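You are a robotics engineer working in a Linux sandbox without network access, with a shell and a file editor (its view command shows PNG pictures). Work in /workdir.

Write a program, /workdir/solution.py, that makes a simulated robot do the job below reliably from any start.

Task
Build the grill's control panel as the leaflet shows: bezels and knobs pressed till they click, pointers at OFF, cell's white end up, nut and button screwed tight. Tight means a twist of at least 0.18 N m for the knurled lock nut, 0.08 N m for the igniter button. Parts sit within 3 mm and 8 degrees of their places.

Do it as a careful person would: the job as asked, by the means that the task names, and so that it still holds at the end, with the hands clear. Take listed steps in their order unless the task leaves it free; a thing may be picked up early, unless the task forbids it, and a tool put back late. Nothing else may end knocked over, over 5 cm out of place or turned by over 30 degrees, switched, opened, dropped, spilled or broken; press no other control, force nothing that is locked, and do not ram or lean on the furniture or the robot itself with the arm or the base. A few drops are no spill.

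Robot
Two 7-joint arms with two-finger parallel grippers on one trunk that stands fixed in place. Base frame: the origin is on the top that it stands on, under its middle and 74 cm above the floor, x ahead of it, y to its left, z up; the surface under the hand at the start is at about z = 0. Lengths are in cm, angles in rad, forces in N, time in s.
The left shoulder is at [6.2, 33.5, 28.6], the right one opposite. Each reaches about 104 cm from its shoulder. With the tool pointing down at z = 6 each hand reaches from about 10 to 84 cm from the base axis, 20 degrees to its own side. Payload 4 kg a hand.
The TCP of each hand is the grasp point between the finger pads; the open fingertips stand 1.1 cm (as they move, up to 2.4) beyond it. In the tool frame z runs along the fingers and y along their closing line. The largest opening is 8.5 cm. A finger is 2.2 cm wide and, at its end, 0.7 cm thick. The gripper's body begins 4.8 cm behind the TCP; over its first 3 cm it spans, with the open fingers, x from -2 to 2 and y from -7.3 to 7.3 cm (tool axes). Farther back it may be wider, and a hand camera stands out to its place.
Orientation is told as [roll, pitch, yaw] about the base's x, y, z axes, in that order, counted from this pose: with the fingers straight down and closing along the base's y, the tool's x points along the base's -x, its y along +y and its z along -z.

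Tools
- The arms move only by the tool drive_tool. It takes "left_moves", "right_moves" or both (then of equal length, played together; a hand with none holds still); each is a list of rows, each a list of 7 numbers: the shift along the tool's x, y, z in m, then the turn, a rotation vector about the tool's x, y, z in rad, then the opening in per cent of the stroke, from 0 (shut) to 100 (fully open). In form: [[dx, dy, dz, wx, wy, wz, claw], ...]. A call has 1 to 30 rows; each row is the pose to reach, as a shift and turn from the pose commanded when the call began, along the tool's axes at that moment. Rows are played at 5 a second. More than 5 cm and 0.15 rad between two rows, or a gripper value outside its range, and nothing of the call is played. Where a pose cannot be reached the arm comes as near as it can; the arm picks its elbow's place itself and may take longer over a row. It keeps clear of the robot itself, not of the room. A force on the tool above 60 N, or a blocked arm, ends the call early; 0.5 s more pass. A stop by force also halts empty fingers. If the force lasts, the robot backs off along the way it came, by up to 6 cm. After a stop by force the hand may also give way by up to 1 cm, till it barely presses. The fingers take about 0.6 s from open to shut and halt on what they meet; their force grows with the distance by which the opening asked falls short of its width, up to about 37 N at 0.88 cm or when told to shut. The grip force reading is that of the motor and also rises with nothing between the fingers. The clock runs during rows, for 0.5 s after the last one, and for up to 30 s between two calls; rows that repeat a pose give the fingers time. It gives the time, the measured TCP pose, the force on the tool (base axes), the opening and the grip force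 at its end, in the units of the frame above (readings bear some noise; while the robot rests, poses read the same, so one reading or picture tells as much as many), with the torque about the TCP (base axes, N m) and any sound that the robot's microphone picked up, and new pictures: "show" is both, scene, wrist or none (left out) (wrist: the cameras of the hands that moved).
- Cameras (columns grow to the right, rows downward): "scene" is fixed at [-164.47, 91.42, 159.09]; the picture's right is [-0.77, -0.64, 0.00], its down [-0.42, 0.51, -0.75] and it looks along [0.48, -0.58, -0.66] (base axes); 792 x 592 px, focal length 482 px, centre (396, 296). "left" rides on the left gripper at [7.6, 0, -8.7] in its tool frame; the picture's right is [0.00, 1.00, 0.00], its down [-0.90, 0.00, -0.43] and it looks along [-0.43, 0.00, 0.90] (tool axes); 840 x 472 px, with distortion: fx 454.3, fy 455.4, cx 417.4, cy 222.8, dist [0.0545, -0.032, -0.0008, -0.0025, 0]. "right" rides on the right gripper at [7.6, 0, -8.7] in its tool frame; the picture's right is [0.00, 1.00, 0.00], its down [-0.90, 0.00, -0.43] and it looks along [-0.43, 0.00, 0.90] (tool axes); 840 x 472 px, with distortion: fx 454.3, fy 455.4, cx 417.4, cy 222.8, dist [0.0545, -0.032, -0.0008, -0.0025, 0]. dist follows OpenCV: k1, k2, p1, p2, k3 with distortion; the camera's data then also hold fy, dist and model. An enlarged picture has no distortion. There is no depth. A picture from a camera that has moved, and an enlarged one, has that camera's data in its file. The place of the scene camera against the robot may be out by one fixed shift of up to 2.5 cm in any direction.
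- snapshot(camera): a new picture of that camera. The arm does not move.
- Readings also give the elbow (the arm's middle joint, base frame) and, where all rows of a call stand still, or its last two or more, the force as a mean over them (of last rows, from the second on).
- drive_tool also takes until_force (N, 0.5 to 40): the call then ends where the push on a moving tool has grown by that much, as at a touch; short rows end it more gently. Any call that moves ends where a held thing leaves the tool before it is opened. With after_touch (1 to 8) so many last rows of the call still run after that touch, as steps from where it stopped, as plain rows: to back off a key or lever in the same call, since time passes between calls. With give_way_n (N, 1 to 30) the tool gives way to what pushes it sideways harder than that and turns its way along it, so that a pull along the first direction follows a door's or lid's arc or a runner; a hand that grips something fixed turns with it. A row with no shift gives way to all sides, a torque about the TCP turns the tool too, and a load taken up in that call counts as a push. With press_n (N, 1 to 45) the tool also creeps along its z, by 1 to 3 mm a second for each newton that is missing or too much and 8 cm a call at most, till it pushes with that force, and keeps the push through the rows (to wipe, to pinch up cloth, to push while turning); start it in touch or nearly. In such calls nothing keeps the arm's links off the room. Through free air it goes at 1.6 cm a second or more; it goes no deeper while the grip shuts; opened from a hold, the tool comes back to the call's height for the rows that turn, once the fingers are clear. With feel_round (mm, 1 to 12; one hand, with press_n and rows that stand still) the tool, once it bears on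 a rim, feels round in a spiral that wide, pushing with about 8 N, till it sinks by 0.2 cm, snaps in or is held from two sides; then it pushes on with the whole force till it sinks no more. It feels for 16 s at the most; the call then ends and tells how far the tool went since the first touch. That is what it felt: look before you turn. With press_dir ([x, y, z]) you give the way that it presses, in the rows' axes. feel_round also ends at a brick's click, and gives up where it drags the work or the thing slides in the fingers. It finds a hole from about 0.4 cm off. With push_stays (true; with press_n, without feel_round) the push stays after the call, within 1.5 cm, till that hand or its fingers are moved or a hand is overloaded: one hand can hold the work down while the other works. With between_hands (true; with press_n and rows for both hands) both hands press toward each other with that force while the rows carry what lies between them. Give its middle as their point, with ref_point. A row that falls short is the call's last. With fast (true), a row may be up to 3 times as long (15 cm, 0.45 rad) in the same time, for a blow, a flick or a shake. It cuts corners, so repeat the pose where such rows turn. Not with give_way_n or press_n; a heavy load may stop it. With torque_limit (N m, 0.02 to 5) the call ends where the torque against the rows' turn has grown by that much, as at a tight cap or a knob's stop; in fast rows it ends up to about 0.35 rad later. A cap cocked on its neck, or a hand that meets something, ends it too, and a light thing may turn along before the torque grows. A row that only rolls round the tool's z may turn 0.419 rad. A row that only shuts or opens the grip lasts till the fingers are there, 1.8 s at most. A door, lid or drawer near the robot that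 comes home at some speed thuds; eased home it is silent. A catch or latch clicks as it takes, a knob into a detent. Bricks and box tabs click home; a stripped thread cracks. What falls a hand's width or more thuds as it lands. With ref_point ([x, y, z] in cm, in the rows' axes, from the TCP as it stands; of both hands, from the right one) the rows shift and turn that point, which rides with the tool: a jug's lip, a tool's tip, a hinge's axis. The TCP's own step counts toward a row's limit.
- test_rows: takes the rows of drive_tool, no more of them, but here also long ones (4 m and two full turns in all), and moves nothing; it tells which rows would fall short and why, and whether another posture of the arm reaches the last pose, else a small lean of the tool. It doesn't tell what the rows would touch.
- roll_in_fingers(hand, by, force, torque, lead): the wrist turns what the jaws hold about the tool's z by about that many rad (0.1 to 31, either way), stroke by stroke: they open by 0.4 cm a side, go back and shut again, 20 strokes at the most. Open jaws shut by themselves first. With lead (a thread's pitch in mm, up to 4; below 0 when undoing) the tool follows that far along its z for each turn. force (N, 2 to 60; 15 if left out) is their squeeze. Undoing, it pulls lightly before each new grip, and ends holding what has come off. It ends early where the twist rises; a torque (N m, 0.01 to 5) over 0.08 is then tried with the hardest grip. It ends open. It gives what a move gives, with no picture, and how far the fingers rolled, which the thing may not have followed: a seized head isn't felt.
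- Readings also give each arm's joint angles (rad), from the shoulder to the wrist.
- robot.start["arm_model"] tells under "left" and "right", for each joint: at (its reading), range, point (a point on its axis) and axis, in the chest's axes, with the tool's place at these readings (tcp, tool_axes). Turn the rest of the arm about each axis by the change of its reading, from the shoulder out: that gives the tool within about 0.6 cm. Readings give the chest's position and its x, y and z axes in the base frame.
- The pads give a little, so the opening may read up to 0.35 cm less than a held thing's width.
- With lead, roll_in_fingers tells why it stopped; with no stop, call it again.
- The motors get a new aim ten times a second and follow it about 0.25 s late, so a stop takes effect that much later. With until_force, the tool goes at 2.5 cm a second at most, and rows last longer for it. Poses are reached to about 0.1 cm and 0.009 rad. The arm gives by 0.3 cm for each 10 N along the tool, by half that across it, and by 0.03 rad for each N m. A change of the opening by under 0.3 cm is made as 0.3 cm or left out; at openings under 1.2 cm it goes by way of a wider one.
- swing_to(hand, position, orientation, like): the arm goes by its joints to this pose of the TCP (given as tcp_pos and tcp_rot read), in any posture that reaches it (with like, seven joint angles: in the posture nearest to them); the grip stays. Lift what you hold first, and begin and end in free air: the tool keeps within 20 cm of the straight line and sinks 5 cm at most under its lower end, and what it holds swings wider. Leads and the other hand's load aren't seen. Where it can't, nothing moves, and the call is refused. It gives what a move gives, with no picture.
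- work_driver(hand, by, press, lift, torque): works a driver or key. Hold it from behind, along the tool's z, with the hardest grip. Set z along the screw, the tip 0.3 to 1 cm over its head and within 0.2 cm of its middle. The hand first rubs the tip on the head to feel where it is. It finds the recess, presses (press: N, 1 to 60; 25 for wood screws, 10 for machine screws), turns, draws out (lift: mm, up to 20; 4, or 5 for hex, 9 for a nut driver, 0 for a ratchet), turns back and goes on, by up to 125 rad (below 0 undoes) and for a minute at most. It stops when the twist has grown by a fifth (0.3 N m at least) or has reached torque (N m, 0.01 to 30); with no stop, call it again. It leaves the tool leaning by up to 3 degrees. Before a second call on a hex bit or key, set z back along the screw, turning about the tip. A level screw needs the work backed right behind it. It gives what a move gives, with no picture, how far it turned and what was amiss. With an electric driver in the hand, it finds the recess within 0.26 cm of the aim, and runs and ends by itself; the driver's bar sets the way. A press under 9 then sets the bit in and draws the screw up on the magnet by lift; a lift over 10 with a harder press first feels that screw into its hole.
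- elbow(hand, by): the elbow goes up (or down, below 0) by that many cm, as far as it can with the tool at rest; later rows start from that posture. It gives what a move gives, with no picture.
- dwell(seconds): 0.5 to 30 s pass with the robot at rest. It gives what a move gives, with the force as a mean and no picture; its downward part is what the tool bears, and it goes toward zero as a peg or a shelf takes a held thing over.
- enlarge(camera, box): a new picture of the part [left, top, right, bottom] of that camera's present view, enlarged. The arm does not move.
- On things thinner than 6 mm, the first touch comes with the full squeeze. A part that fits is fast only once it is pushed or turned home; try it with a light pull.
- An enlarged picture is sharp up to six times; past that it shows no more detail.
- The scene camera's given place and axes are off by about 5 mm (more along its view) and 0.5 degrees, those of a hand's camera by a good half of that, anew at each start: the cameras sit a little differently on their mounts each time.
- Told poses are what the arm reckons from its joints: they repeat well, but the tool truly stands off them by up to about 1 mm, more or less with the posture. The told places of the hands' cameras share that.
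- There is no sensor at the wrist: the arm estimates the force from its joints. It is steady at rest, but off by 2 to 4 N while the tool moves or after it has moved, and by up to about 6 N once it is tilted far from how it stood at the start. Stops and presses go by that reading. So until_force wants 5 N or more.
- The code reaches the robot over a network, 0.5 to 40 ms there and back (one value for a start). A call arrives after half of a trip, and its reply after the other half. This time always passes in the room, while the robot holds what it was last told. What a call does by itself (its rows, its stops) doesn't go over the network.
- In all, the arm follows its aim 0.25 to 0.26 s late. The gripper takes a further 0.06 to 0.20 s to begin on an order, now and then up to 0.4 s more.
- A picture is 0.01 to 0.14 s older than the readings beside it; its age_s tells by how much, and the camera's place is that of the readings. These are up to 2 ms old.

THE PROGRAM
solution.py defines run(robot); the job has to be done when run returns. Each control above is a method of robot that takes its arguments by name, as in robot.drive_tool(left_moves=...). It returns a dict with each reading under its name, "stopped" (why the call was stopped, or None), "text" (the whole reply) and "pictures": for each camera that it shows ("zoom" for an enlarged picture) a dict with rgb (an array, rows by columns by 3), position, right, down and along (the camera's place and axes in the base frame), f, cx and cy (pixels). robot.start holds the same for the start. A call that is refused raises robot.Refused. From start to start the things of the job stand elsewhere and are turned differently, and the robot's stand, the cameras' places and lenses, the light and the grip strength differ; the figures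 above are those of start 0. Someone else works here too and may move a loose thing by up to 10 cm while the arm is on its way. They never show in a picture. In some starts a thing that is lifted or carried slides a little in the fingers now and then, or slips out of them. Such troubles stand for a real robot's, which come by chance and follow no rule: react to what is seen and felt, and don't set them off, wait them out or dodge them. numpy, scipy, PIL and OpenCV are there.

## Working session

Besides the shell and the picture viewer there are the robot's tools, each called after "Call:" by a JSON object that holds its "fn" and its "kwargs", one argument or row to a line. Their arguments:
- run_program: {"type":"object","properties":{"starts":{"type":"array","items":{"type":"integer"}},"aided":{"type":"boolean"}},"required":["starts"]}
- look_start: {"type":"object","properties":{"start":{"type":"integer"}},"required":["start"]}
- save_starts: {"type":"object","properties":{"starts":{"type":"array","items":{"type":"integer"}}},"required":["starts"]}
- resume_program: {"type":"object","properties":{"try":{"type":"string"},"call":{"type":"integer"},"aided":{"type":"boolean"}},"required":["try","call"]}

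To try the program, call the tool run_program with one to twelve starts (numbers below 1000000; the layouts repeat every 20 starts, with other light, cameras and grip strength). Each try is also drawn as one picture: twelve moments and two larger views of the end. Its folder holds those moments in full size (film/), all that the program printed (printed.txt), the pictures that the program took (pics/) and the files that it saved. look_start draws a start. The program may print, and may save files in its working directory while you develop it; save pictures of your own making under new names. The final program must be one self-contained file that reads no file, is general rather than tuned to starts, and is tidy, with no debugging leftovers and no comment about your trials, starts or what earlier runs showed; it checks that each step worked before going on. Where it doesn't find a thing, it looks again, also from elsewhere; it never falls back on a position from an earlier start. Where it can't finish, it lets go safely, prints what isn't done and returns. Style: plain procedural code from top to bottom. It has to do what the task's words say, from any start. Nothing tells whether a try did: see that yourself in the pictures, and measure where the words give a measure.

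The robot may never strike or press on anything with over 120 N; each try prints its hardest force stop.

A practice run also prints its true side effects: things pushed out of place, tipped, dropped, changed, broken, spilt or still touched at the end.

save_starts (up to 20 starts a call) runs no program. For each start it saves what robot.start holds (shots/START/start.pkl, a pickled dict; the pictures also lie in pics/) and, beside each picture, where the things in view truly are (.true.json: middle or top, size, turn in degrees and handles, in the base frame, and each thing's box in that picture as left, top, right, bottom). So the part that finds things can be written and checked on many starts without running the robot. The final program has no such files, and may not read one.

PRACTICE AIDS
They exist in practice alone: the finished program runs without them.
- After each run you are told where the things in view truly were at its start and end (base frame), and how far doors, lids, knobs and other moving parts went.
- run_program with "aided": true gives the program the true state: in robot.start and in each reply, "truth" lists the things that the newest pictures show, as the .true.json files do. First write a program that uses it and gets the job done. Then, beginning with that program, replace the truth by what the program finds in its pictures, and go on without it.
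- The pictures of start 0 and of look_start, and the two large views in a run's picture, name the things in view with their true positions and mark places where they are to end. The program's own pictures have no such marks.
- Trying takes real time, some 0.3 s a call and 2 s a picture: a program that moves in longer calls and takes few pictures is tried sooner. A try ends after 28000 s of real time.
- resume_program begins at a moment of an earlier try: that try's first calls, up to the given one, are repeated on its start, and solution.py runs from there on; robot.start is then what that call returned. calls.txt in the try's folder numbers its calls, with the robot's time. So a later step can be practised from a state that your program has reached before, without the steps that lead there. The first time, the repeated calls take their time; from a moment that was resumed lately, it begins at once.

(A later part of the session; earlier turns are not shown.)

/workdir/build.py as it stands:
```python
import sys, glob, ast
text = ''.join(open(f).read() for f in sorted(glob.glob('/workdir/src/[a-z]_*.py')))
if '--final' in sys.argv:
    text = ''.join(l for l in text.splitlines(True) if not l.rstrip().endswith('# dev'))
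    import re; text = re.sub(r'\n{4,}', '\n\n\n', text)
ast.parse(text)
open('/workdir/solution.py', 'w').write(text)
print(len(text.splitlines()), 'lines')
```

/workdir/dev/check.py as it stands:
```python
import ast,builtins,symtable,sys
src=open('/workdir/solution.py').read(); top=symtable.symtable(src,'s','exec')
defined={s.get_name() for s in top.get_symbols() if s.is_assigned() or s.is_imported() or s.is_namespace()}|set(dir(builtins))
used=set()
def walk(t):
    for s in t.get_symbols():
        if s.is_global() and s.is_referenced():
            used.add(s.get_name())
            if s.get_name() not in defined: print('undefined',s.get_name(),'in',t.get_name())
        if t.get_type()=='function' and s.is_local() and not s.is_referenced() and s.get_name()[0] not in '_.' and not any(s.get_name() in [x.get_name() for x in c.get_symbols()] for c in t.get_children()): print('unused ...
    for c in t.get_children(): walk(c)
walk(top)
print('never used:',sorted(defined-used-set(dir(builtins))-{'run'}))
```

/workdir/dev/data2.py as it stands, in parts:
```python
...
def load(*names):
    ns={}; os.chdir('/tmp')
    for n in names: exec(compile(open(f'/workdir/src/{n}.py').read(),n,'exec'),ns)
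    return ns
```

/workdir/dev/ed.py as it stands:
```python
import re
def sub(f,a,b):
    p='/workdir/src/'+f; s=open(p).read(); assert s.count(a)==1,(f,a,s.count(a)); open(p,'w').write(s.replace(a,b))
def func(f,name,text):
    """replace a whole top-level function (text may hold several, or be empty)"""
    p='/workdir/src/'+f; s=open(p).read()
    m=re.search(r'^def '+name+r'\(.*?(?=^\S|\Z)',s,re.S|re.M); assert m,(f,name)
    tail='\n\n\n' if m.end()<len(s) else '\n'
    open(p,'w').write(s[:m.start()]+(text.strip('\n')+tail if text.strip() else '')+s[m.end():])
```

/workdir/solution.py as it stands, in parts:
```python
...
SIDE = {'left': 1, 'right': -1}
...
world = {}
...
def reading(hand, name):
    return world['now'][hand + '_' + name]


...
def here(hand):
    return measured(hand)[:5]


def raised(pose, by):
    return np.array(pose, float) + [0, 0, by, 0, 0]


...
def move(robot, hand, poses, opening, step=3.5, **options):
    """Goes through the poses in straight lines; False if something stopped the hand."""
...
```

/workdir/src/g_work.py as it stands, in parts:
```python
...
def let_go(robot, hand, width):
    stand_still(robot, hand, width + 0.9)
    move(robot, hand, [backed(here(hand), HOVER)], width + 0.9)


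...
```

```bash
cd /workdir && sed -n 760,1200p solution.py
```

```text
def gaps(balls, pose, posts):
    """How far each ball of a hand at this pose is from the nearest post that reaches up to it."""
    centres = balls[:, :3] @ tool_axes(pose).T + pose[:3]
    posts = posts[(np.abs(posts[:, :2] - centres[-1, :2] / 2 - pose[:2] / 2).max(1) < 27)
                  & (posts[:, 2] > (centres[:, 2] - balls[:, 3]).min() - 0.05)]
    if not len(posts):
        return np.full(len(balls), 20.0)
    aside = cdist(centres[:, :2], posts[:, :2]) - posts[:, 3]
    above = np.maximum(centres[:, 2:] - posts[:, 2], 0)
    return np.where(above > 0, np.hypot(np.maximum(aside, 0), above), aside).min(1) - balls[:, 3]


def awkwardness(hand, poses, opening, posts):
    """A cost for working at these poses: for nearness to things and to the ends of the arm's reach."""
    balls, cost = hand_balls(opening), 0.0
    large = balls[:, 3] > 1
    for pose in poses:
        length = np.linalg.norm(wrist(hand, pose))
        to_stop = abs(wrap(twist(hand, pose)))
        heights = balls[large, :3] @ tool_axes(pose)[2] + pose[2] - balls[large, 3]
        if not 24.6 < length < 72.6 or to_stop < 0.25 or heights.min() < 0.7:
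            return math.inf
        room = gaps(balls, pose, posts)
        if room[large].min() < -2 * LEEWAY or room.min() < -world['leeway']:
            return math.inf
        cost += 3 * (ramp(room[~large], 1.5, -0.4) ** 2).sum() + 20 * ramp(room.min(), 0.1, -0.4)
        cost += 20 * ramp(room[large].min(), 3.5, -0.4) ** 3
        cost += 2.5 * ramp(to_stop, 1.1, 0.25) + ramp(length, 27, 24.6) + 4 * ramp(length, 57, 72)
        cost += 3 * ramp(-SIDE[hand] * azimuth(hand, pose), 1.1, 1.7)
    return cost / len(poses)


def route(hand, start, goal, opening, load=None):
    """Poses from start to goal, crossing as low as the hand and its load pass clear of everything."""
    start, goal = np.array(start), wound(hand, goal)
    balls, posts = hand_balls(opening), obstacles(load and load['thing'])
    if load:
        radius = min(BULK[load['thing']['kind']][0][3], 3.0)
        balls = np.vstack([[*load['at'] - [0, 0, radius], radius], balls])
    balls[:, 2] += 1.5
    least = min(gaps(balls, start, posts).min(), gaps(balls, goal, posts).min(), 1.8) - 0.3
    for z in np.arange(max(start[2], goal[2]), 35, 2.0) if max(start[2], goal[2]) < 35 else [max(start[2], goal[2])]:
        poses = arc(hand, start, goal, z)
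        if all(gaps(balls, pose, posts).min() > least for pose in in_steps(poses[0], poses[1:], 3.0)):
            break
    return poses + [goal]


def in_reach(robot, hand, poses, opening):
    try:
        text = robot.test_rows(**rows_to(hand, poses, opening))['text']
    except robot.Refused:
        return False
    return 'every row is in reach' in text


def rise(robot, hand):
    move(robot, hand, [raised(here(hand), max(0.0, 32 - here(hand)[2]))], world['opening'][hand])


def ready(robot, hand, goal=None):
    """Brings the hand high over the bench's middle, in the arm's plainest posture, twisted as the goal needs."""
    pose = np.array([43, 16 * SIDE[hand], 32, 0, 0], float)
    pose[3] = azimuth(hand, pose) + (math.pi if goal is None else np.clip(twist(hand, goal), 0.5, TAU - 0.5))
    rise(robot, hand)
    if not swing(robot, hand, pose):
        move(robot, hand, arc(hand, here(hand), pose, 32), world['opening'][hand])
        swing(robot, hand, pose)


def park(robot, hand):
    spot = wound(hand, [14, 62 * SIDE[hand], HIGH, -SIDE[hand] * TAU / 4, 0])
    rise(robot, hand)
    if here(hand)[0] > 48 or not swing(robot, hand, spot):
        ready(robot, hand)
        swing(robot, hand, spot)
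    world['working'] = None


def use(robot, hand, goal=None):
    """Makes this empty hand the working one, with the other out of its way and its joints set for the goal."""
    if world['working'] == OTHER[hand]:
        park(robot, OTHER[hand])
    far_round = goal is not None and abs(twist(hand, goal) - twist(hand, here(hand))) > 1.3
    if world['working'] != hand or far_round or abs(reading(hand, 'joint angles')[2]) > 0.45:
        ready(robot, hand, goal)
    world['working'] = hand


def straighten(robot, hand):
    """Lifts an elbow that has strayed to the side."""
    if abs(reading(hand, 'joint angles')[2]) > 0.45 and abs(here(hand)[4]) < 0.1:
        try:
            note(robot.elbow(hand=hand, by=12))
        except robot.Refused:
            pass


def travel(robot, hand, goal, opening, load=None):
    """Takes the hand over everything to the goal. False if it did not get there."""
    if not load:
        use(robot, hand, goal)
    way = route(hand, here(hand), goal, opening, load)
    if not (in_reach(robot, hand, way, opening) and move(robot, hand, way, opening)):
        return False
    straighten(robot, hand)
    return np.linalg.norm(here(hand)[:3] - goal[:3]) < 1.0 and np.abs(wrap(here(hand)[3:] - goal[3:])).max() < 0.1


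# ---------------------------------------------------------------- looking the bench over

NEAR_STATIONS = [(20, 62, 0.15), (20, 52, 0.3), (20, 40, 0.445), (22, 24, 0.445), (24, 8, 0.445)]
FAR_STATIONS = [(-5, 60, 0.15), (-1, 48, 0.3), (0, 36, 0.445), (0, 21, 0.445), (0, 6, 0.445)]
SURE, DOUBTFUL = 1.35, 0.9


def stations(hand, far=None):
    """Poses from which a hand's camera looks down on its half of the bench: the near row, or one at x = far."""
    row = NEAR_STATIONS if far is None else [(far + x, y, pitch) for x, y, pitch in FAR_STATIONS]
    return [np.array([x, y * SIDE[hand], HIGH - (0 if far is None else 3), SIDE[hand] * TAU / 4, pitch]) for x, y, pitch in row]


def look_from(robot, hand, poses):
    views = []
    for pose in poses:
        pose = wound(hand, pose)
        if views or not swing(robot, hand, pose):
            move(robot, hand, [raised(here(hand), max(0.0, pose[2] - here(hand)[2])), pose], FULL_OPENING)
        views.append(look(robot, hand))
    return views


def find_jig(views):
    found = search(views, MARKS['jig'], (44, 0, 0), 40, 40)
    return found[0][1] if found and found[0][0] > 0.7 else None


def calibrate(robot, hand, jig, views):
    """Finds how the camera sits on its mount, and where the jig is for this arm, from the manifold's holes."""
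    holes = np.array([(x, y, 3.2) for x, y in ROW])
    spots = spread(np.array([(ROW_X, y, 0) for y in (-12, -8.5, 0, 8.5, 12)]), jig)
    x, y, _ = min(spots, key=lambda spot: abs(np.linalg.norm(spot[:2] - shoulder(hand)[:2]) - 44))
    views = list(views)
    for k, twist in enumerate(np.linspace(0.8, TAU - 0.8, 6)):
        pose = np.array([x, y, (19, 13)[k % 2], azimuth(hand, [x, y, 0, 0, 0]) + twist, 0])
        way = arc(hand, here(hand), pose, 32) + [pose] if k == 0 else [pose]
        if in_reach(robot, hand, way, FULL_OPENING) and move(robot, hand, way, FULL_OPENING):
            views.append(look(robot, hand))
            straighten(robot, hand)
    for half in (1.2, 0.3):
        sightings = []
        for view in views:
            for k, hole in enumerate(spread(holes, jig)):
                for likeness, place in search([view], MARKS['hole'], hole * [1, 1, 0], half, 1):
                    where = place_frame(place)
                    share, where = fit_edges([view], [ring(0.45, 3.2, 24)], where, where,
                                             trials(0.1, 0.1, 0, 0, 0, 0), (1, 1, 0, 0, 0, 0))
                    if likeness > 0.6 and share > 0.3:
                        sightings.append((view, k, project(view, where[:3, 3] + [0, 0, 3.2])))
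        if len(sightings) < 8:
            raise Unfinished('the ' + hand + ' camera could not be checked against the jig')

        def misses(guess):
            points = spread(holes, [*guess[6:8], 0, guess[8]])
            return np.concatenate([(project(view, points[k], guess[:6]) - pixel) / view['f']
                                   * min(25, np.linalg.norm(points[k] - view['position'])) for view, k, pixel in sightings]
                                  + [0.03 * guess[:3], 2 * guess[3:6]])

        guess = np.array([*world['mount'][hand], *jig[[0, 1, 3]]])
        for loss in ('soft_l1', 'cauchy'):
            guess = least_squares(misses, guess, loss=loss, f_scale=0.05).x
        world['mount'][hand], jig = guess[:6], np.array([*guess[6:8], 0, wrap(guess[8])])
    return jig


def bare_bench(view):
    """The pixels that show plain bench."""
    light = cv2.morphologyEx(hues(view['rgb'])[..., 2], cv2.MORPH_CLOSE, np.ones((5, 5)))
    rough = cv2.morphologyEx(cv2.GaussianBlur(light, (0, 0), 1.0), cv2.MORPH_GRADIENT, np.ones((5, 5)))
    patches, _ = ndimage.label((cv2.medianBlur(colours(view)['wood'], 5) > 200) & (rough < 0.2))
    large = (np.bincount(patches.ravel())[patches] > 4000) & (patches > 0)
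    return cv2.erode(large.astype(np.uint8), np.ones((5, 5)))


def map_bench(views, jig):
    """Notes where the bench is bare, and whatever else stands on it or behind it, as posts."""
    corner = np.array([-20, -90, 0])
    cells = np.moveaxis(np.indices((110, 180, 29)), 0, -1) + corner
    clear, hit, votes = np.zeros(cells.shape[:3], bool), np.zeros(cells.shape[:3], bool), np.zeros(cells.shape[:3], int)
    for view in views:
        pixels = np.array([project(view, row) for row in cells], np.float32)
        clear |= (sample(bare_bench(view), pixels) > 0) & shown(view, pixels)
        others = sorted(views, key=lambda other: np.linalg.norm(other['position'] - view['position']))[1:7]
        index = np.round(stereo_points(view, others) - corner).astype(int)
        seen = np.zeros_like(hit)
        seen[tuple(index[((index >= 0) & (index < hit.shape)).all(1)].T)] = True
        hit |= seen
        votes += ndimage.binary_dilation(seen)
    low = cells[..., 2] < 7
    solid = hit & (votes >= 2) & (low | ~clear)
    solid &= ndimage.binary_dilation((solid & low).any(2))[..., None]
    tops, bare, xy = (solid * cells[..., 2]).max(2).astype(float), clear[..., 0], cells[:, :, 0, :2]
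    known, behind = np.vstack([posts_of(thing) for thing in world['things']]), xy[..., 0] > jig[0] + 22
    apart = np.array([(cdist(row, known[:, :2]) - known[:, 3]).min(1) for row in xy])
    tops[(apart < 2.5) & (tops < 11) | (apart < 1.0)] = 0
    # Stereo finds only some of a group of thin uprights, so the whole group counts as high as the highest.
    groups, count = ndimage.label(ndimage.binary_fill_holes((tops > 2) & ~behind))
    highest = np.r_[0, ndimage.maximum(tops, groups, range(1, count + 1))][groups]
    tops = np.where(ndimage.binary_erosion(highest > 11), highest + 0.5, tops)
    # It does badly on the leaflets, which lean back at 60 degrees from where they begin to hide the bench.
    hidden = ndimage.binary_opening(~bare & (apart > 1.0) & behind, np.ones((7, 9)))
    slope = ndimage.grey_dilation(np.minimum(1.7 * np.cumsum(hidden, 0), 27) * hidden, (1, 3))
    tops = np.where(slope > 0, slope, tops)
    wall = xy[behind[:, 0] & (bare.sum(1) <= 10), 0, 0].min(initial=90)
    tops[xy[..., 0] >= wall] = 0
    fixed = [(wall + 1, y, 200, 1.0) for y in range(-110, 110)] + [(0, 0, 70, 3.0), (0, 0, 8, 4.8)]
    fixed += [(*shoulder(hand)[:2], 36, 4.8) for hand in SIDE]
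    world['posts'] = np.vstack([np.column_stack([xy[tops > 0], tops[tops > 0], np.zeros((tops > 0).sum())]), fixed])
    free = ndimage.binary_closing(bare | (apart < 2.0), np.ones((2, 2)))
    world['bare'] = xy[ndimage.binary_erosion(free, np.ones((9, 9)))].astype(float)
    world['bench'] = xy[ndimage.binary_closing(np.pad(free, 9), np.ones((15, 15)))[9:-9, 9:-9]].astype(float)


def seat_place(hand, kind, seat):
    jig = world['jig'][hand]
    return np.array([*spread(np.array([[*seat, PARTS[kind]['z']]]), jig)[0], jig[3]])


def loose(kind):
    return [thing for thing in world['things'] if thing['kind'] == kind and not thing['built']]


def missing(kind):
    return len(PARTS[kind]['seats']) - sum(thing['kind'] == kind for thing in world['things'])


def enter(kind, place, **more):
    """Lists a part; what the map held there was the part itself."""
    thing, posts = dict(kind=kind, place=place, built=False, failures=0, relays=0, **more), world['posts']
    own = posts_of(thing)
    apart = (cdist(posts[:, :2], own[:, :2]) - own[:, 3]).min(1)
    world['posts'] = posts[(apart > 2.0) | (posts[:, 2] > own[:, 2].max() + 3) | (posts[:, 3] > 0)]
    world['things'].append(thing)


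def sought_in_vain(kind, place):
    """How often such a part has been thought to be here, and was not."""
    return sum(kind == other and np.linalg.norm(place[:2] - spot) < 2 for other, spot in world['false'])


def on_bench(place):
    return 'bench' not in world or np.linalg.norm(world['bench'] - place[:2], axis=1).min() <= 1.5


def is_free(kind, place):
    """Whether a part could stand there: on the bench, where nothing else is known and it was not sought in vain."""
    if sought_in_vain(kind, place) > 1 or not on_bench(place):
        return False
    taken = np.vstack([posts_of(thing) for thing in world['things']] + [world['posts'][world['posts'][:, 2] > 9]])
    return kind == 'panel' or (np.linalg.norm(taken[:, :2] - place[:2], axis=1) > np.maximum(taken[:, 3] + 0.3, 0.8)).all()


def nearest_views(views, place, apart=0):
    """Three views of this place from near by, taken if possible from this far apart."""
    views, chosen = [view for view in views if shown(view, project(view, spread(ring(2, 2, 6), place))).all()], []
    while views and len(chosen) < 3:
        costs = [math.dist(view['position'], place[:3])
                 - min([apart] + [math.dist(view['position'], other['position']) for other in chosen]) for view in views]
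        chosen.append(views.pop(np.argmin(costs)))
    return chosen


def borne_out(views, kind, place):
    """The share of a thing's edges that the nearest views of this place show."""
    return np.mean(sorted(fit_place(view, kind, place, 0.5)[0] for view in nearest_views(views, place))[-2:] or [0.0])


def candidates(views, kinds, middle, half):
    """Where the views may show parts of these kinds that are not yet known, each with a score, the clearest first."""
    found = []
    for kind in filter(missing, kinds):
        for likeness, place in search(views, MARKS[kind], middle, half, 45, lambda place: is_free(kind, place)):
            if likeness > 0.3:
                share = borne_out(views, kind, place)
                found.append((likeness + share + min(0, 3 * (share - 0.4)), kind, place))
    return sorted(found, key=lambda item: -item[0])


def list_things(found, least):
    """Lists the candidates that score this much, as far as parts are missing."""
    for score, kind, place in found:
        if score > least and missing(kind) and is_free(kind, place):
            enter(kind, place)


def as_fallen(kind, where):
    """The place of a part in this frame, such that its handle is taken as if it stood there, and its lie."""
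    height = PARTS[kind].get('handle', PARTS[kind]['grip'])[1]
    x, y, z = out_of(where, np.array([[0, 0, height + 1]]))[0]
    lowest = out_of(where, filling(SHAPES[kind]))[:, 2].min()
    leaning = math.atan2(where[1, 2], where[0, 2]) if abs(where[2, 2]) < 0.96 else 0.0
    place = np.array([x, y, max(z - 1, lowest + 0.1, 0.2) - height, leaning])
    return dict(place=place, lie=np.linalg.inv(place_frame(place)) @ where)


def could_rest(place):
    """Whether a part could rest at this height there: on the bench or a listed thing, and not inside anything."""
    posts = obstacles()
    aside = np.linalg.norm(posts[:, :2] - place[:2], axis=1) - np.maximum(posts[:, 3], 0.9)
    beside = (aside < 1.5) & (posts[:, 3] > 0)
    return on_bench(place) and posts[aside < -0.2, 2].max(initial=0) - 0.5 < place[2] < posts[beside, 2].max(initial=0) + 0.5


def in_the_open(place):
    """Whether a place is too far from all known things to be mistaken for a part of one."""
    posts = obstacles()
    return (np.linalg.norm(posts[:, :2] - place[:2], axis=1) > posts[:, 3] + 0.5 + 0.3 * np.minimum(posts[:, 2], 8)).all()


def close_views(robot, spot):
    """Pictures of a spot from close above it, from three sides as far as the better placed hand gets there."""
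    hand = min(SIDE, key=lambda hand: abs(math.dist(spot[:2], shoulder(hand)[:2]) - 40) + 8 * (hand != world['working']))
    views = []
    for turn in azimuth(hand, [*spot[:3], 0, 0]) + np.array([1, 3, 5]) * TAU / 6:
        poses = [np.array([*spot[:2], z, turn, 0]) for z in (spot[2] + 18, 27, 32)]
        poses = [pose for pose in poses if awkwardness(hand, [pose], FULL_OPENING, obstacles()) < 10]
        if poses and travel(robot, hand, poses[0], FULL_OPENING):
            views.append(look(robot, hand))
    return views


def list_fallen(robot, views, kind, likely):
    """Lists a lost part that lies at a likely place, on the bench, the jig or the panel, or sits loosely in its seat."""
    (colour, radius, least), last, best, examined = FALLEN[kind], world['lost'][kind], None, []
    marks, core = ([(colour, ring(radius, 1.1), 0.75)], []), np.outer([0, 1], filling(SHAPES[kind]).mean(0))
    patches = [patch for z in (0, 1.4, 3.0, 6.3) for patch in search(views, marks, (30, last[1], z), 65, 500, could_rest)]
    patches.sort(key=lambda patch: math.dist(patch[1][:2], last[:2]) - 12 * patch[0] - 25 * in_the_open(patch[1]))
    seats = [seat_place('left', kind, seat) + [0, 0, 0.5, 0] for seat in PARTS[kind]['seats']]
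    known = [thing['place'][:2] for thing in world['things'] if not thing['built'] or thing['kind'] == kind]
    spots = likely + [place for _, place in patches[:18]] + [seat for seat in seats if math.dist(seat[:2], last[:2]) < 3]
    while spots:
        spot = spots.pop(0)
        if best is not None and math.dist(spot[:2], out_of(best, core)[1, :2]) > 4:
            continue
        if all(math.dist(spot[:2], other[:2]) > 4 for other in examined):
            close = close_views(robot, spot)
            views, examined = views + close, examined + [spot]
            around = search(close or views, marks, spot, 2.4, 2)
            spots[:0] = [place for _, place in around if math.dist(place[:2], spot[:2]) > 1.2]
        near = nearest_views(views, spot, 20)
        if len(near) > 1:
            score, where = fit_fallen(near, kind, spot)
            score += 0.06 * in_the_open(where[:, 3])
            new = all(np.linalg.norm(out_of(where, core)[:, :2] - other, axis=1).min() > 1.5 for other in known)
            if score > least and new and sought_in_vain(kind, as_fallen(kind, where)['place']) < 4:
                least, best = score, where
    if best is not None:
        enter(kind, **as_fallen(kind, best))


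def take_stock(views):
    """Lists the parts and maps the rest; a doubtful part counts only if the map leaves room for it."""
    jig = world['jig']['left']
    list_things(candidates(views, ['panel'], (32, jig[1], 0), 62), DOUBTFUL)
    found = candidates(views, PARTS, (32, jig[1], 0), 62)
    list_things(found, SURE)
    map_bench(views, jig)
    list_things(found, DOUBTFUL)


def survey(robot):
    """Finds the jig, the parts and all that is in the way, and calibrates both hand cameras."""
    views = {}
    for hand in SIDE:
        x, y, _, yaw, _ = here(hand)
        move(robot, hand, [[min(x, 40), y, 38, yaw, 0], [32, 0.4 * y + 24 * SIDE[hand], HIGH, yaw, 0]], FULL_OPENING)
        swing(robot, hand, wound(hand, [32, 45 * SIDE[hand], HIGH, SIDE[hand] * TAU / 4, 0]))
    for shift in (0, 9):
        for hand in SIDE:
            views[hand] = views.get(hand, []) + look_from(robot, hand, [pose + [shift, 0, 0, 0, 0] for pose in stations(hand)])
            world['wood'][hand] = wood_hue(views[hand])
            park(robot, hand)
        jig = find_jig(views['left'] + views['right'])
        if jig is not None:
            break
    else:
        raise Unfinished('the jig was not found')
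    world['far'] = min(jig[0] + 27, 54)
    for hand in SIDE:
        views[hand] += look_from(robot, hand, stations(hand, world['far']))
        ready(robot, hand)
        world['jig'][hand] = calibrate(robot, hand, jig, views[hand])
        park(robot, hand)
    world['things'].append(dict(kind='jig', place=world['jig']['left'], built=True))
    take_stock(views['left'] + views['right'])


def look_again(robot, kind, near=None):
    """Looks for a missing part: round where it was last known, or else over the whole bench from new places."""
    if near is not None:
        world['lost'][kind] = near
    for shift in ((0, 0, 0, 0, 0), (5, 6, -3, 0, 0), (-5, -6, -3, 0, 0))[:3 if near is None else 1]:
        views, found = [], []
        for hand in sorted(SIDE, key=lambda hand: -SIDE[hand] * (1 if near is None else near[1])):
            poses = [pose + shift for pose in stations(hand) + stations(hand, world['far'] - max(shift[0], 0))[::-1]]
            poses = [pose for pose in poses if near is None or np.linalg.norm(pose[:2] - near[:2] - [0, 6 * SIDE[hand]]) < 36]
            if poses and missing(kind):
                use(robot, hand)
                rise(robot, hand)
                views += look_from(robot, hand, poses)
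                found = candidates(views, [kind], (32, world['jig'][hand][1], 0), 62)
                list_things(found, SURE)
                ready(robot, hand)
        if views and missing(kind) and kind in world['lost'] and kind in FALLEN:
            list_fallen(robot, views, kind, [place for score, _, place in found[:2] if score > DOUBTFUL])
        list_things(found, DOUBTFUL)


# ---------------------------------------------------------------- planning a grasp

YAWS = np.arange(24) * TAU / 24
PITCHES = (0, 0.3, -0.3, 0.5, -0.5, 0.75, -0.75)
HOVER = 9.0


def backed(pose, by):
    return np.array([*(pose[:3] - by * tool_axes(pose)[:, 2]), *pose[3:]])


def grasp_pose(place, grip, yaw, pitch):
    width, height, x, y = grip
    tip = spread(np.array([[x, y, height + 1.1 * abs(math.sin(pitch))]]), place)[0]
    tip[:2] -= math.sin(pitch) * heading(yaw)
    return backed(np.array([*tip, yaw, pitch]), fingertip(width))


def as_load(thing, width, where):
    """A thing in the hand, from its frame in the tool's.
```

```bash
cd /workdir && sed -n 1200,1663p solution.py
```

```text
    The pitch holds it upright but for the tilt that is left; then at is its foot, and turn its yaw against the tool's."""
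    lengthwise = abs(where[1, 2]) > 0.7
    upright = 0.0 if lengthwise else math.atan2(where[0, 2], -where[2, 2])
    pitch = upright if -0.8 < upright < 1.2 else float(np.clip(upright, -0.65, 1.15))
    axes, tilt = tool_axes([0, 0, 0, 0, pitch]), TAU / 4 if lengthwise else abs(upright - pitch)
    x, y, _ = axes @ where[:3, 0]
    at = where[:3, 3] - axes[2] * BULK[thing['kind']][0][3] * math.sin(tilt)
    return dict(thing=thing, width=width, frame=where, at=at, pitch=pitch, tilt=tilt, turn=math.atan2(y, x))


def load_of(thing, grip, yaw, pitch):
    pose = grasp_pose(thing['place'], grip, yaw, pitch)
    return as_load(thing, grip[0], np.linalg.inv(tool_frame(pose)) @ frame_of(thing))


def holding_pose(load, point, yaw):
    """The pose at which the load stands upright on this point."""
    pose = np.array([*point[:3], yaw, load['pitch']], float)
    pose[:3] -= tool_axes(pose) @ load['at']
    return pose


def seat_poses(hand, load, seat):
    """The poses that hold the load in its seat, each with its cost, best first."""
    kind = load['thing']['kind']
    place, posts, above = seat_place(hand, kind, seat), obstacles(load['thing']), PARTS[kind]['entry'] + 4
    yaws = place[3] + (np.array(PARTS[kind]['keyed']) - load['turn'] if 'keyed' in PARTS[kind] else YAWS)
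    poses = [holding_pose(load, place, yaw) for yaw in yaws]
    costs = [awkwardness(hand, [pose, raised(pose, above)], load['width'] + 0.9, posts) for pose in poses]
    return [(costs[k], poses[k]) for k in np.argsort(costs) if costs[k] < math.inf]


def ways_round(kind):
    """The tool's yaws against a part at which it can be taken for building in."""
    return np.array(PARTS[kind].get('faces', YAWS))


def seat_costs(kind, seat):
    """For each hand, what the seat costs with the part held each way round."""
    turns = ways_round(kind)
    loads = [load_of(dict(kind=kind, place=np.zeros(4)), PARTS[kind]['grip'], turn, 0) for turn in turns]
    return {hand: np.resize([min([cost for cost, _ in seat_poses(hand, load, seat)] + [60.0])
                             for load in (loads if 'keyed' in PARTS[kind] else loads[:1])], len(turns)) for hand in SIDE}


def opening_for(thing, width):
    """How far the fingers stand open as they go down; less at a fallen part, which often lies close to others."""
    return width + (0.9 if 'lie' in thing else 1.6)


def grasp_cost(hand, pose, opening, posts):
    return awkwardness(hand, [pose, backed(pose, HOVER)], opening, posts)


def spare_poses(hand, load):
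    """Poses that set the load on free bench from where it is easily built in, each with its cost, best first."""
    thing, at_seat = load['thing'], world['seat costs']
    spots, posts, grip = world['bare'][world['bare'][:, 0] > 8][::3], obstacles(thing), PARTS[thing['kind']]['grip']
    avoided = np.vstack([posts] + [(*spot, 7, 3) for _, spot in world['false']])
    aside = cdist(spots, avoided[:, :2]) - avoided[:, 3]
    costs = 8 * ramp((aside - 0.4 * np.minimum(avoided[:, 2], 22)).min(1), 7, 1) + np.where(aside.min(1) < 4, math.inf, 0)
    costs += 0.05 * np.linalg.norm(spots - thing['place'][:2], axis=1) + 6 * ramp(np.abs(spots[:, 1]), 62, 80)
    stretch = {arm: 0.4 * np.maximum(np.abs(np.linalg.norm(spots - shoulder(arm)[:2], axis=1) - 43) - 12, 0) for arm in SIDE}
    order = costs + stretch[hand] + np.min([stretch[arm] + at_seat[arm].min() for arm in SIDE], 0)
    options = []
    for _ in range(14):
        k = order.argmin()
        order[np.linalg.norm(spots - spots[k], axis=1) < 4] = math.inf
        grasps = [grasp_pose([*spots[k], 0, 0], grip, yaw, 0) for yaw in YAWS]
        again = {arm: np.array([grasp_cost(arm, pose, grip[0] + 1.6, posts) for pose in grasps]) for arm in SIDE}
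        for yaw in YAWS:
            pose = holding_pose(load, [*spots[k], 0], yaw)
            index = np.round((yaw + load['turn'] + ways_round(thing['kind'])) / YAWS[1]).astype(int) % len(YAWS)
            later = min((again[arm][index] + at_seat[arm]).min() for arm in SIDE) - min(at_seat[arm].min() for arm in SIDE)
            options.append((costs[k] + grasp_cost(hand, pose, load['width'] + 1.6, posts) + min(later, 30), pose))
    return sorted((option for option in options if option[0] < math.inf), key=lambda option: option[0])


def grips_on(thing):
    """The ways to close on a thing: a grip, the tool's yaw and pitch, and a cost that is 0 where it can be built in so."""
    part, turn = PARTS[thing['kind']], thing['place'][3]
    if 'lie' not in thing:
        grips = [(part['grip'], turn + ways_round(thing['kind']), 0)] + ([(part['handle'], YAWS, 2)] if 'handle' in part else [])
        return [(grip, yaw, pitch, extra + 3 * abs(pitch)) for grip, yaws, extra in grips for pitch in PITCHES for yaw in yaws]
    # A fallen part comes first; the hand takes it from one end, by two upright faces if it can, and swings it up.
    lie, tipped = thing['lie'], abs(thing['lie'][2, 2]) < 0.96
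    grips = [(part.get('handle', part['grip']), np.array([0, math.pi]) if tipped else YAWS, -50)]
    floor = max(out_of(lie, filling(SHAPES[thing['kind']]))[:, 2].min() + 0.1, 0.2 - thing['place'][2])
    for axis, width, x, z in part.get('spans', ()):
        (x, y, z), across = out_of(lie, np.array([[x, 0, z]]))[0], lie[:3, axis]
        if tipped and abs(across[2]) < 0.24:
            yaws = math.atan2(across[1], across[0]) + np.array(QUARTERS)
            grips.append(((width, max(z - 1, floor), x, y), yaws, -52 + 8 * abs(y)))
    loads = [(grip, turn + yaw, pitch, extra, load_of(thing, grip, turn + yaw, pitch))
             for grip, yaws, extra in grips for yaw in yaws for pitch in (*PITCHES, 0.15, -0.15, -0.6, 0.95, 1.1)]
    return [(grip, yaw, pitch, extra + abs(pitch) + 2 * abs(load['pitch']) + 8 * load['tilt'] + 7 * ramp(load['tilt'], 0.3, 0.5))
            for grip, yaw, pitch, extra, load in loads if load['tilt'] < 1.6]


def grasp_options(kind):
    """Ways to take a part of this kind, best first. In a relay it is only moved to where it is easier to take."""
    at_seat, options = world['seat costs'], []
    for thing, hand in itertools.product(loose(kind), SIDE):
        posts = obstacles(thing)
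        for (grip, yaw, pitch, extra), seat_cost in zip(grips_on(thing), itertools.cycle(at_seat[hand])):
            pose = grasp_pose(thing['place'], grip, yaw, pitch)
            cost = grasp_cost(hand, pose, opening_for(thing, grip[0]), posts)
            cost += 0.3 * (hand != world['working']) + 3 * thing['failures']
            cost += sum(2 + 3 * (hand == other and math.cos(yaw - tried[3]) > 0) for other, tried in world['tried']
                        if math.dist(pose[:3], tried[:3]) < 0.9 and abs(math.sin(yaw - tried[3])) < 0.5)
            option = dict(thing=thing, hand=hand, grip=grip, yaw=yaw, pitch=pitch)
            if not extra:
                options.append(dict(option, cost=cost + seat_cost, relay=False))
            if kind != 'panel':
                cost += min(at_seat[arm].min() for arm in SIDE) + 5 + 6 * thing['relays'] + extra
                options.append(dict(option, cost=cost, relay=True))
    return sorted((option for option in options if option['cost'] < math.inf), key=lambda option: option['cost'])


def choose(robot, kind, seat):
    """The best way to take a part that the arm can follow from the grasp to the seat."""
    world['seat costs'] = seat_costs(kind, seat)
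    for option in grasp_options(kind)[:150]:
        thing, hand, grip, yaw, pitch = (option[name] for name in ('thing', 'hand', 'grip', 'yaw', 'pitch'))
        pose, load = wound(hand, grasp_pose(thing['place'], grip, yaw, pitch)), load_of(thing, grip, yaw, pitch)
        hover = backed(pose, HOVER)
        use(robot, hand, hover)
        way = route(hand, here(hand), hover, grip[0] + 1.6) + [pose, hover]
        if in_reach(robot, hand, way, grip[0] + 1.6):
            ends = spare_poses(hand, load) if option['relay'] else seat_poses(hand, load, seat)
            ends.sort(key=lambda end: end[0] + 0.3 * abs(twist(hand, end[1]) - twist(hand, pose)))
            for _, end in ends[:6]:
                end = wound(hand, end)
                onward = route(hand, hover, raised(end, PARTS[kind]['entry'] + 4), grip[0], load)
                if in_reach(robot, hand, way + onward + [end], grip[0]):
                    return dict(option, end=end)
    return None


# ---------------------------------------------------------------- taking and putting down

def holds(hand, load):
    return abs(reading(hand, 'opening') - load['width']) < min(0.4, 0.5 * load['width'])


def carry(robot, hand, load, goal):
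    """True if the hand gets to the goal with its load."""
    return holds(hand, load) and travel(robot, hand, goal, 0, load) and holds(hand, load)


def stand_still(robot, hand, opening, rows=2, **options):
    """Works the fingers, or presses, where the hand is."""
    world['opening'][hand] = opening
    return note(robot.drive_tool(**{hand + '_moves': [[0, 0, 0, 0, 0, 0, claw(opening)]] * rows}, **options))


def let_go(robot, hand, width):
    stand_still(robot, hand, width + 0.9)
    move(robot, hand, [backed(here(hand), HOVER)], width + 0.9)


def forget(thing):
    world['things'] = [other for other in world['things'] if other is not thing]


def seek(robot, hand, thing, near):
    """Looks for a part that has gone from near this place: first from above it, then from all round."""
    forget(thing)
    move(robot, hand, [raised(here(hand), 3), raised(here(hand), max(3, 26 - here(hand)[2]))], reading(hand, 'opening'))
    stand_still(robot, hand, FULL_OPENING)
    view = look(robot, hand)
    list_things(candidates([view], [thing['kind']], (*near[:2], 0), 18), SURE)
    look_again(robot, thing['kind'], near)


def sight(robot, hand, thing):
    """Measures a loose thing in a fresh picture. False if it is not there as it was thought to be."""
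    view, kind, before = look(robot, hand), thing['kind'], thing['place']
    if 'lie' in thing:
        share, where = fit_shape([view], kind, frame_of(thing), frame(before[:3], np.eye(3)),
                                 trials(0.4, 0.4, 0.1, 0, 0, 0.1), (0.3, 0.3, 0.1, 0.03, 0.03, 0.1))
        thing.update(as_fallen(kind, where))
        place = thing['place'] if share > 0.27 else None
    else:
        place = measure(view, kind, before, kind in world['lost'] or thing['relays'] or thing['failures'])
    if place is None:
        world['false'].append((kind, before[:2]))
        seek(robot, hand, thing, before)
        return False
    thing['place'] = place
    turn_counts = 'keyed' in PARTS[kind] or 'lie' in thing
    return np.linalg.norm(place[:2] - before[:2]) < 1.5 and abs(wrap(place[3] - before[3])) * turn_counts < 0.3


def view_across(hand, place):
    """A pose from which the camera takes in the whole panel."""
    poses = [raised(grasp_pose(place, (0, 0, ROW_X, 0), place[3] + side, 0), 21) for side in (0, math.pi)]
    return min(poses, key=lambda pose: awkwardness(hand, [pose], FULL_OPENING, obstacles()))


def take(robot, plan):
    """Grips the thing after a last look at it, and lifts it. Gives the load, or None."""
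    thing, hand, grip, yaw, pitch = (plan[name] for name in ('thing', 'hand', 'grip', 'yaw', 'pitch'))
    opening, planned, large = opening_for(thing, grip[0]), thing['place'], thing['kind'] == 'panel'
    pose = grasp_pose(planned, grip, yaw, pitch)
    world['tried'].append((hand, pose))
    if not travel(robot, hand, view_across(hand, planned) if large else backed(pose, HOVER), FULL_OPENING if large else opening):
        return None
    if not sight(robot, hand, thing):
        return None
    yaw += wrap(thing['place'][3] - planned[3]) * ('faces' in PARTS[thing['kind']] or 'lie' in thing)
    pose = wound(hand, grasp_pose(thing['place'], grip, yaw, pitch))
    if large and not travel(robot, hand, backed(pose, HOVER), opening):
        return None
    pose[3] = here(hand)[3] + wrap(pose[3] - here(hand)[3])
    move(robot, hand, [backed(pose, HOVER - 1)], opening)
    if move(robot, hand, [pose], opening, step=0.8, until_force=8) and settle(robot, hand, pose, opening):
        stand_still(robot, hand, 0)
        gripped = tool_frame(pose) @ frame(into(tool_frame(pose), here(hand)[:3]) * [1, 0, 1], np.eye(3))
        load = as_load(thing, grip[0], np.linalg.inv(gripped) @ frame_of(thing))
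        if holds(hand, load):
            world['tried'].pop()
            clear = 2 * abs(pitch)
            move(robot, hand, [raised(pose, 1 + clear), raised(backed(pose, HOVER + 4 * large), clear)], 0, step=2.5)
            return dict(load, taken=pose)
    thing['failures'] += 1
    gone = reading(hand, 'opening') < 0.15
    let_go(robot, hand, opening - 0.9)
    if gone or 'lie' in thing and thing['failures'] > 1:
        world['false'].append((thing['kind'], thing['place'][:2]))
        seek(robot, hand, thing, thing['place'])
    return None


def as_held(view, load):
    """The load as the picture shows it to sit in the fingers; as it was gripped, if the picture leaves doubt."""
    kind, tool = load['thing']['kind'], tool_frame(view['tool'])
    where, pads = tool @ load['frame'], tool @ frame([0, 0, fingertip(load['width']) - 1], np.eye(3))
    edges, slides = visible_edges(view, kind, where), trials(0.7, 0, 0.7, 0, 0.3, 0) + [0, 0, 0.4, 0, 0, 0]
    share, found = fit_edges([view], [edges], where, pads, trials(0.2, 0, 0, 0, 0, 0), (0.3, 0.1, 0.05, 0.02, 0.005, 0.01))
    _, slid = fit_edges([view], [edges], where, pads, slides, (2, 0.1, 2, 0.02, 1, 0.01))
    rival, slid = fit_edges([view], [visible_edges(view, kind, slid)], slid, pads, np.zeros((1, 6)), (1, 0.1, 1, 0.02, 0.5, 0.01))
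    if rival > share + 0.1:
        share, found = rival, slid
    turn = pointer_turn(view, found) if kind == 'knob' else 0.0
    held = as_load(load['thing'], load['width'], np.linalg.inv(tool) @ found @ place_frame([0, 0, 0, turn or 0.0]))
    return held if share > 0.33 else load


def put_down(robot, hand, load, end):
    """Stands the load on the bench at the planned pose. False if it does not get there."""
    thing, point = load['thing'], end[:3] + tool_axes(end) @ load['at']
    if not carry(robot, hand, load, raised(end, HOVER + 4 * (thing['kind'] == 'panel'))):
        return False
    held = as_held(look(robot, hand), load)
    pose = holding_pose(held, point, here(hand)[3])
    move(robot, hand, [[*pose[:2], here(hand)[2], *pose[3:]]], 0)
    move(robot, hand, [raised(pose, 1)], 0, step=1.5, until_force=10)
    if holds(hand, load):
        move(robot, hand, [raised(pose, -0.5)], 0, step=0.2, until_force=6)
    if not holds(hand, load) or here(hand)[2] > pose[2] + 1.0:
        world['false'].append((None, point[:2]))
        return False
    thing['place'] = np.array([*point[:2], 0, pose[3] + held['turn']])
    thing.pop('lie', None)
    let_go(robot, hand, load['width'])
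    return True


def set_aside(robot, hand, load, end):
    """Empties the hand: at the planned pose if there is one, or else on free bench. Looks for a load that has slipped out."""
    thing = load['thing']
    for _ in range(4):
        if not holds(hand, load):
            seek(robot, hand, thing, here(hand))
            return
        if end is None:
            spare = [pose for _, pose in spare_poses(hand, load) if thing['kind'] != 'panel']
            reached = (pose for pose in spare[:12] if in_reach(robot, hand, route(hand, here(hand), pose, 0, load), 0))
            end = next(reached, load['taken'])
        if put_down(robot, hand, load, end):
            return
        end = None
    move(robot, hand, [raised(here(hand), 1 - here(hand)[2])], 0, step=0.5, until_force=6)
    let_go(robot, hand, load['width'])
    raise Unfinished('a ' + thing['kind'] + ' could not be set down')


# ---------------------------------------------------------------- building in

TIGHT = {'nut': 0.26, 'button': 0.14}
LEAD, ROLL = 2, 2.2
CLICKED = ('bezel', 'knob')


def lower_in(robot, hand, load, place, yaw):
    """Lowers the load into its seat, feeling for it if it stands on the rim. Gives it as it is held once down, or None."""
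    def stands_proud():
        return here(hand)[2] - holding_pose(load, place, yaw)[2] > part['rest']

    part, pose = PARTS[load['thing']['kind']], holding_pose(load, place, yaw)
    above = raised(pose, part['entry'] + 0.5)
    move(robot, hand, [[*pose[:2], here(hand)[2], *pose[3:]]], 0)
    if not (move(robot, hand, [above], 0, step=1.0, until_force=10) and settle(robot, hand, above, 0) and holds(hand, load)):
        return None
    move(robot, hand, [raised(pose, -0.3)], 0, step=0.25, until_force=6)
    for options in ({}, {'feel_round': 4}):
        if stands_proud() and holds(hand, load):
            stand_still(robot, hand, 0, rows=8, press_n=10, **options)
        if stands_proud() and holds(hand, load):
            load = as_held(look(robot, hand), load)
    return load if holds(hand, load) and not stands_proud() and abs(load['pitch']) < 0.06 else None


def wind_back(robot, hand, kind, foot, by):
    """Opens round the nut or button on this foot and turns back, so that the wrist alone can then roll it by so much."""
    grip = PARTS[kind]['grip']
    pose, opening = grasp_pose([*foot, 0], grip, here(hand)[3], 0), grip[0] + 0.9
    start = np.array([*pose[:3], azimuth(hand, pose) + math.pi + by / 2, 0])
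    stand_still(robot, hand, opening)
    move(robot, hand, [pose, start], opening)
    settle(robot, hand, start, opening)
    straighten(robot, hand)


def screw_tight(robot, hand, load, place):
    """Screws on the nut or the button from a grip on the neck's axis. True if it ran down its thread and is tight."""
    def foot():
        return [*place[:2], max(place[2], top - 0.1 * LEAD * rolled / TAU)]

    kind, top = load['thing']['kind'], (here(hand)[:3] + tool_axes(here(hand)) @ load['at'])[2]
    for _ in range(3):
        rolled, tight = 0.0, False
        while not tight and rolled < 45:
            wind_back(robot, hand, kind, foot(), ROLL)
            if not rolled:
                stand_still(robot, hand, 0)
                stand_still(robot, hand, 0, rows=6, press_n=6)
            reply = note(robot.roll_in_fingers(hand=hand, by=ROLL, lead=LEAD, torque=TIGHT[kind]))
            rolled, tight = rolled + max(reply['fingers rolled'], 1), 'twist' in (reply['stopped'] or '')
        if rolled > 10:
            return tight
        # So early a stop is a crossed thread.
        while rolled > -1:
            wind_back(robot, hand, kind, foot(), -ROLL)
            note(robot.roll_in_fingers(hand=hand, by=-ROLL, lead=-LEAD))
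            rolled -= ROLL
    return False


def click_home(robot, hand, load, clicks):
    """Presses a bezel or knob till one more click than these is heard: first in the grip, then on its top."""
    kind, pose = load['thing']['kind'], here(hand)
    for force in (14, 22):
        if world['clicks'] == clicks:
            stand_still(robot, hand, 0, rows=6, press_n=force)
    if world['clicks'] == clicks:
        top, opening = (3.2, 0) if kind == 'knob' else (1.3, 4.4)
        top = pose[2] + (tool_axes(pose) @ load['at'])[2] + top + fingertip(opening)
        stand_still(robot, hand, load['width'] + 0.9)
        move(robot, hand, [[*pose[:2], top + 2.5, pose[3], 0]], load['width'] + 0.9, step=5)
        settle(robot, hand, np.array([*pose[:2], top + 1.5, pose[3], 0]), world['opening'][hand])
        stand_still(robot, hand, opening)
        move(robot, hand, [[*pose[:2], top - 0.8, pose[3], 0]], opening, step=0.25, until_force=6)
        for force in (30, 38, 45):
            if world['clicks'] == clicks:
                stand_still(robot, hand, opening, rows=8, press_n=force)
        for _ in range(2):
            move(robot, hand, [[*pose[:2], top + 3, pose[3], 0]], opening, step=5)
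    return world['clicks'] > clicks


def seen_seated(robot, hand, thing, place):
    """Whether a picture, from here or from the side, shows the part in its seat."""
    start = here(hand)
    for aside in (0, 4, -3):
        if aside:
            pose = raised(start, 5) + [*aside * heading(start[3]), 0, 0, 0]
            if not in_reach(robot, hand, [pose], FULL_OPENING) or gaps(hand_balls(FULL_OPENING), pose, obstacles()).min() < 1:
                continue
            move(robot, hand, [pose], FULL_OPENING)
        view = look(robot, hand)
        share, found = fit_place(view, thing['kind'], place, 0.3, thing)
        miss = np.abs(found - place)
        if share > PARTS[thing['kind']]['share'] and miss[:2].max() < 0.35 and abs(wrap(miss[3])) < 0.12:
            return True
    return False


def build_in(robot, hand, load, seat, end):
    """Carries the load to its seat and makes it fast there. False if it is still in the hand, or lost."""
    thing, kind, clicks = load['thing'], load['thing']['kind'], world['clicks']
    part, place = PARTS[kind], seat_place(hand, kind, seat)
    if not carry(robot, hand, load, raised(end, part['entry'] + 4)):
        return False
    held, yaw = as_held(look(robot, hand), load), here(hand)[3]
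    if abs(held['pitch']) > 0.035 or np.abs(held['at'] - load['at']).max() > 0.55:
        return False
    if 'keyed' in part:
        turn = min(part['keyed'], key=lambda turn: abs(wrap(place[3] + turn - held['turn'] - yaw)))
        place, yaw = place + [0, 0, 0, turn], yaw + wrap(place[3] + turn - held['turn'] - yaw)
    fastened = kind in TIGHT or kind in CLICKED
    held = lower_in(robot, hand, held, place, yaw)
    if not held and (holds(hand, load) or fastened):
        move(robot, hand, [raised(here(hand), 3), raised(here(hand), HOVER)], 0, step=1.5)
        return False
    fast = not fastened or (screw_tight(robot, hand, held, place) if kind in TIGHT else click_home(robot, hand, held, clicks))
    let_go(robot, hand, max(load['width'], reading(hand, 'opening') - 0.9))
    if not fast:
        raise Unfinished('a ' + kind + ' is in its seat but not fast')
    thing['place'], thing['built'] = place, seen_seated(robot, hand, thing, place)
    if fastened and not thing['built']:
        print('A', kind, 'is fast, but the pictures do not confirm how it sits.')
        thing['built'] = True
    return thing['built']


def fill(robot, kind, seat):
    """Builds one part of this kind into this seat."""
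    searches, world['leeway'] = 0, LEEWAY
    for _ in range(24):
        if not loose(kind):
            if searches == 3:
                break
            searches += 1
            look_again(robot, kind)
        plan = choose(robot, kind, seat)
        if plan is None:
            world['leeway'] += LEEWAY
            world['false'] = [(kind, thing['place'][:2]) for thing in loose(kind)]
            for thing in loose(kind):
                forget(thing)
            continue
        thing, hand, load = plan['thing'], plan['hand'], take(robot, plan)
        if load and plan['relay']:
            thing['relays'] += 1
            set_aside(robot, hand, load, plan['end'])
        elif load and build_in(robot, hand, load, seat, plan['end']):
            return
        elif load:
            thing['failures'] += 1
            world['false'].append((None, load['taken'][:2]))
            set_aside(robot, hand, load, load['taken'] if thing['failures'] == 1 else None)
    raise Unfinished('no ' + kind + ' could be found and built in')


def run(robot):
    world.update(now={}, clicks=0, wood={}, jig={}, working=None, things=[], posts=np.zeros((0, 4)), false=[], tried=[], lost={},
                 leeway=LEEWAY, mount={hand: np.zeros(6) for hand in SIDE}, opening={hand: FULL_OPENING for hand in SIDE})
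    note(robot.start)
    world['shoulders'] = {hand: np.array(robot.start['arm_model'][hand]['point'][0]) * [1, 1, 0] + robot.start['chest position']
                          for hand in SIDE}
    steps = [(kind, seat) for kind, part in PARTS.items() for seat in part['seats']]
    try:
        survey(robot)
        while steps:
            fill(robot, *steps[0])
            steps.pop(0)
    except (Unfinished, robot.Refused) as why:
        print('Stopped:', why)
        print('Not done:', ', '.join(kind for kind, _ in steps))
    if world['working']:
        park(robot, world['working'])
```

```bash
cd /workdir && grep -n "could not be set down" -B4 src/g_work.py && grep -n "Not done" -B5 -A4 src/g_work.py
```

```text
319-            return
320-        end = None
321-    move(robot, hand, [raised(here(hand), 1 - here(hand)[2])], 0, step=0.5, until_force=6)
322-    let_go(robot, hand, load['width'])
323:    raise Unfinished('a ' + thing['kind'] + ' could not be set down')
504-        while steps:
505-            fill(robot, *steps[0])
506-            steps.pop(0)
507-    except (Unfinished, robot.Refused) as why:
508-        print('Stopped:', why)
509:        print('Not done:', ', '.join(kind for kind, _ in steps))
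510-    except Exception: import traceback; log(traceback.format_exc()); print('CRASH')  # dev
511-    if world['working']:
512-        park(robot, world['working'])
513-    log('END', len(steps), 'left')  # dev
```

```bash
cd /workdir && python3 - <<'E'
import sys; sys.path.insert(0,'dev')
from ed import *
sub('g_work.py',"""        end = None
    move(robot, hand, [raised(here(hand), 1 - here(hand)[2])], 0, step=0.5, until_force=6)
    let_go(robot, hand, load['width'])
    raise Unfinished""","""        end = None
    raise Unfinished""")
sub('g_work.py',"""        print('Not done:', ', '.join(kind for kind, _ in steps))
""","""        print('Not done:', ', '.join(kind for kind, _ in steps))
        release(robot)
""")
sub('g_work.py',"""def run(robot):""","""def release(robot):
    \"\"\"Lowers whatever is still held till it rests, and lets go.\"\"\"
    for hand in SIDE:
        if world['opening'][hand] == 0:
            move(robot, hand, [raised(here(hand), 1 - here(hand)[2])], 0, step=0.5, until_force=6)
            let_go(robot, hand, reading(hand, 'opening'))


def run(robot):""")
E
python3 build.py --final && python3 dev/check.py | grep -v ^unused; tail -32 solution.py; cp solution.py bak/solution_041_final.py; md5sum solution.py; grep -n "open(\|truth\|# dev\|log(" solution.py | head
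```

```text
1670 lines
never used: []
            thing['failures'] += 1
            world['false'].append((None, load['taken'][:2]))
            set_aside(robot, hand, load, load['taken'] if thing['failures'] == 1 else None)
    raise Unfinished('no ' + kind + ' could be found and built in')


def release(robot):
    """Lowers whatever is still held till it rests, and lets go."""
    for hand in SIDE:
        if world['opening'][hand] == 0:
            move(robot, hand, [raised(here(hand), 1 - here(hand)[2])], 0, step=0.5, until_force=6)
            let_go(robot, hand, reading(hand, 'opening'))


def run(robot):
    world.update(now={}, clicks=0, wood={}, jig={}, working=None, things=[], posts=np.zeros((0, 4)), false=[], tried=[], lost={},
                 leeway=LEEWAY, mount={hand: np.zeros(6) for hand in SIDE}, opening={hand: FULL_OPENING for hand in SIDE})
    note(robot.start)
    world['shoulders'] = {hand: np.array(robot.start['arm_model'][hand]['point'][0]) * [1, 1, 0] + robot.start['chest position']
                          for hand in SIDE}
    steps = [(kind, seat) for kind, part in PARTS.items() for seat in part['seats']]
    try:
        survey(robot)
        while steps:
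            fill(robot, *steps[0])
            steps.pop(0)
    except (Unfinished, robot.Refused) as why:
        print('Stopped:', why)
        print('Not done:', ', '.join(kind for kind, _ in steps))
        release(robot)
    if world['working']:
        park(robot, world['working'])
3bac202aee7b7fcd1701c35ba3dd956c  solution.py
398:    logs = np.log(cv2.GaussianBlur(rgb.astype(np.float32), (0, 0), 0.7) + 4)
703:        image = sample(np.log(cv2.GaussianBlur(view['rgb'].astype(np.float32), (0, 0), 1.6) + 10), pixels)
1075:def in_the_open(place):
1098:    patches.sort(key=lambda patch: math.dist(patch[1][:2], last[:2]) - 12 * patch[0] - 25 * in_the_open(patch[1]))
1114:            score += 0.06 * in_the_open(where[:, 3])
```

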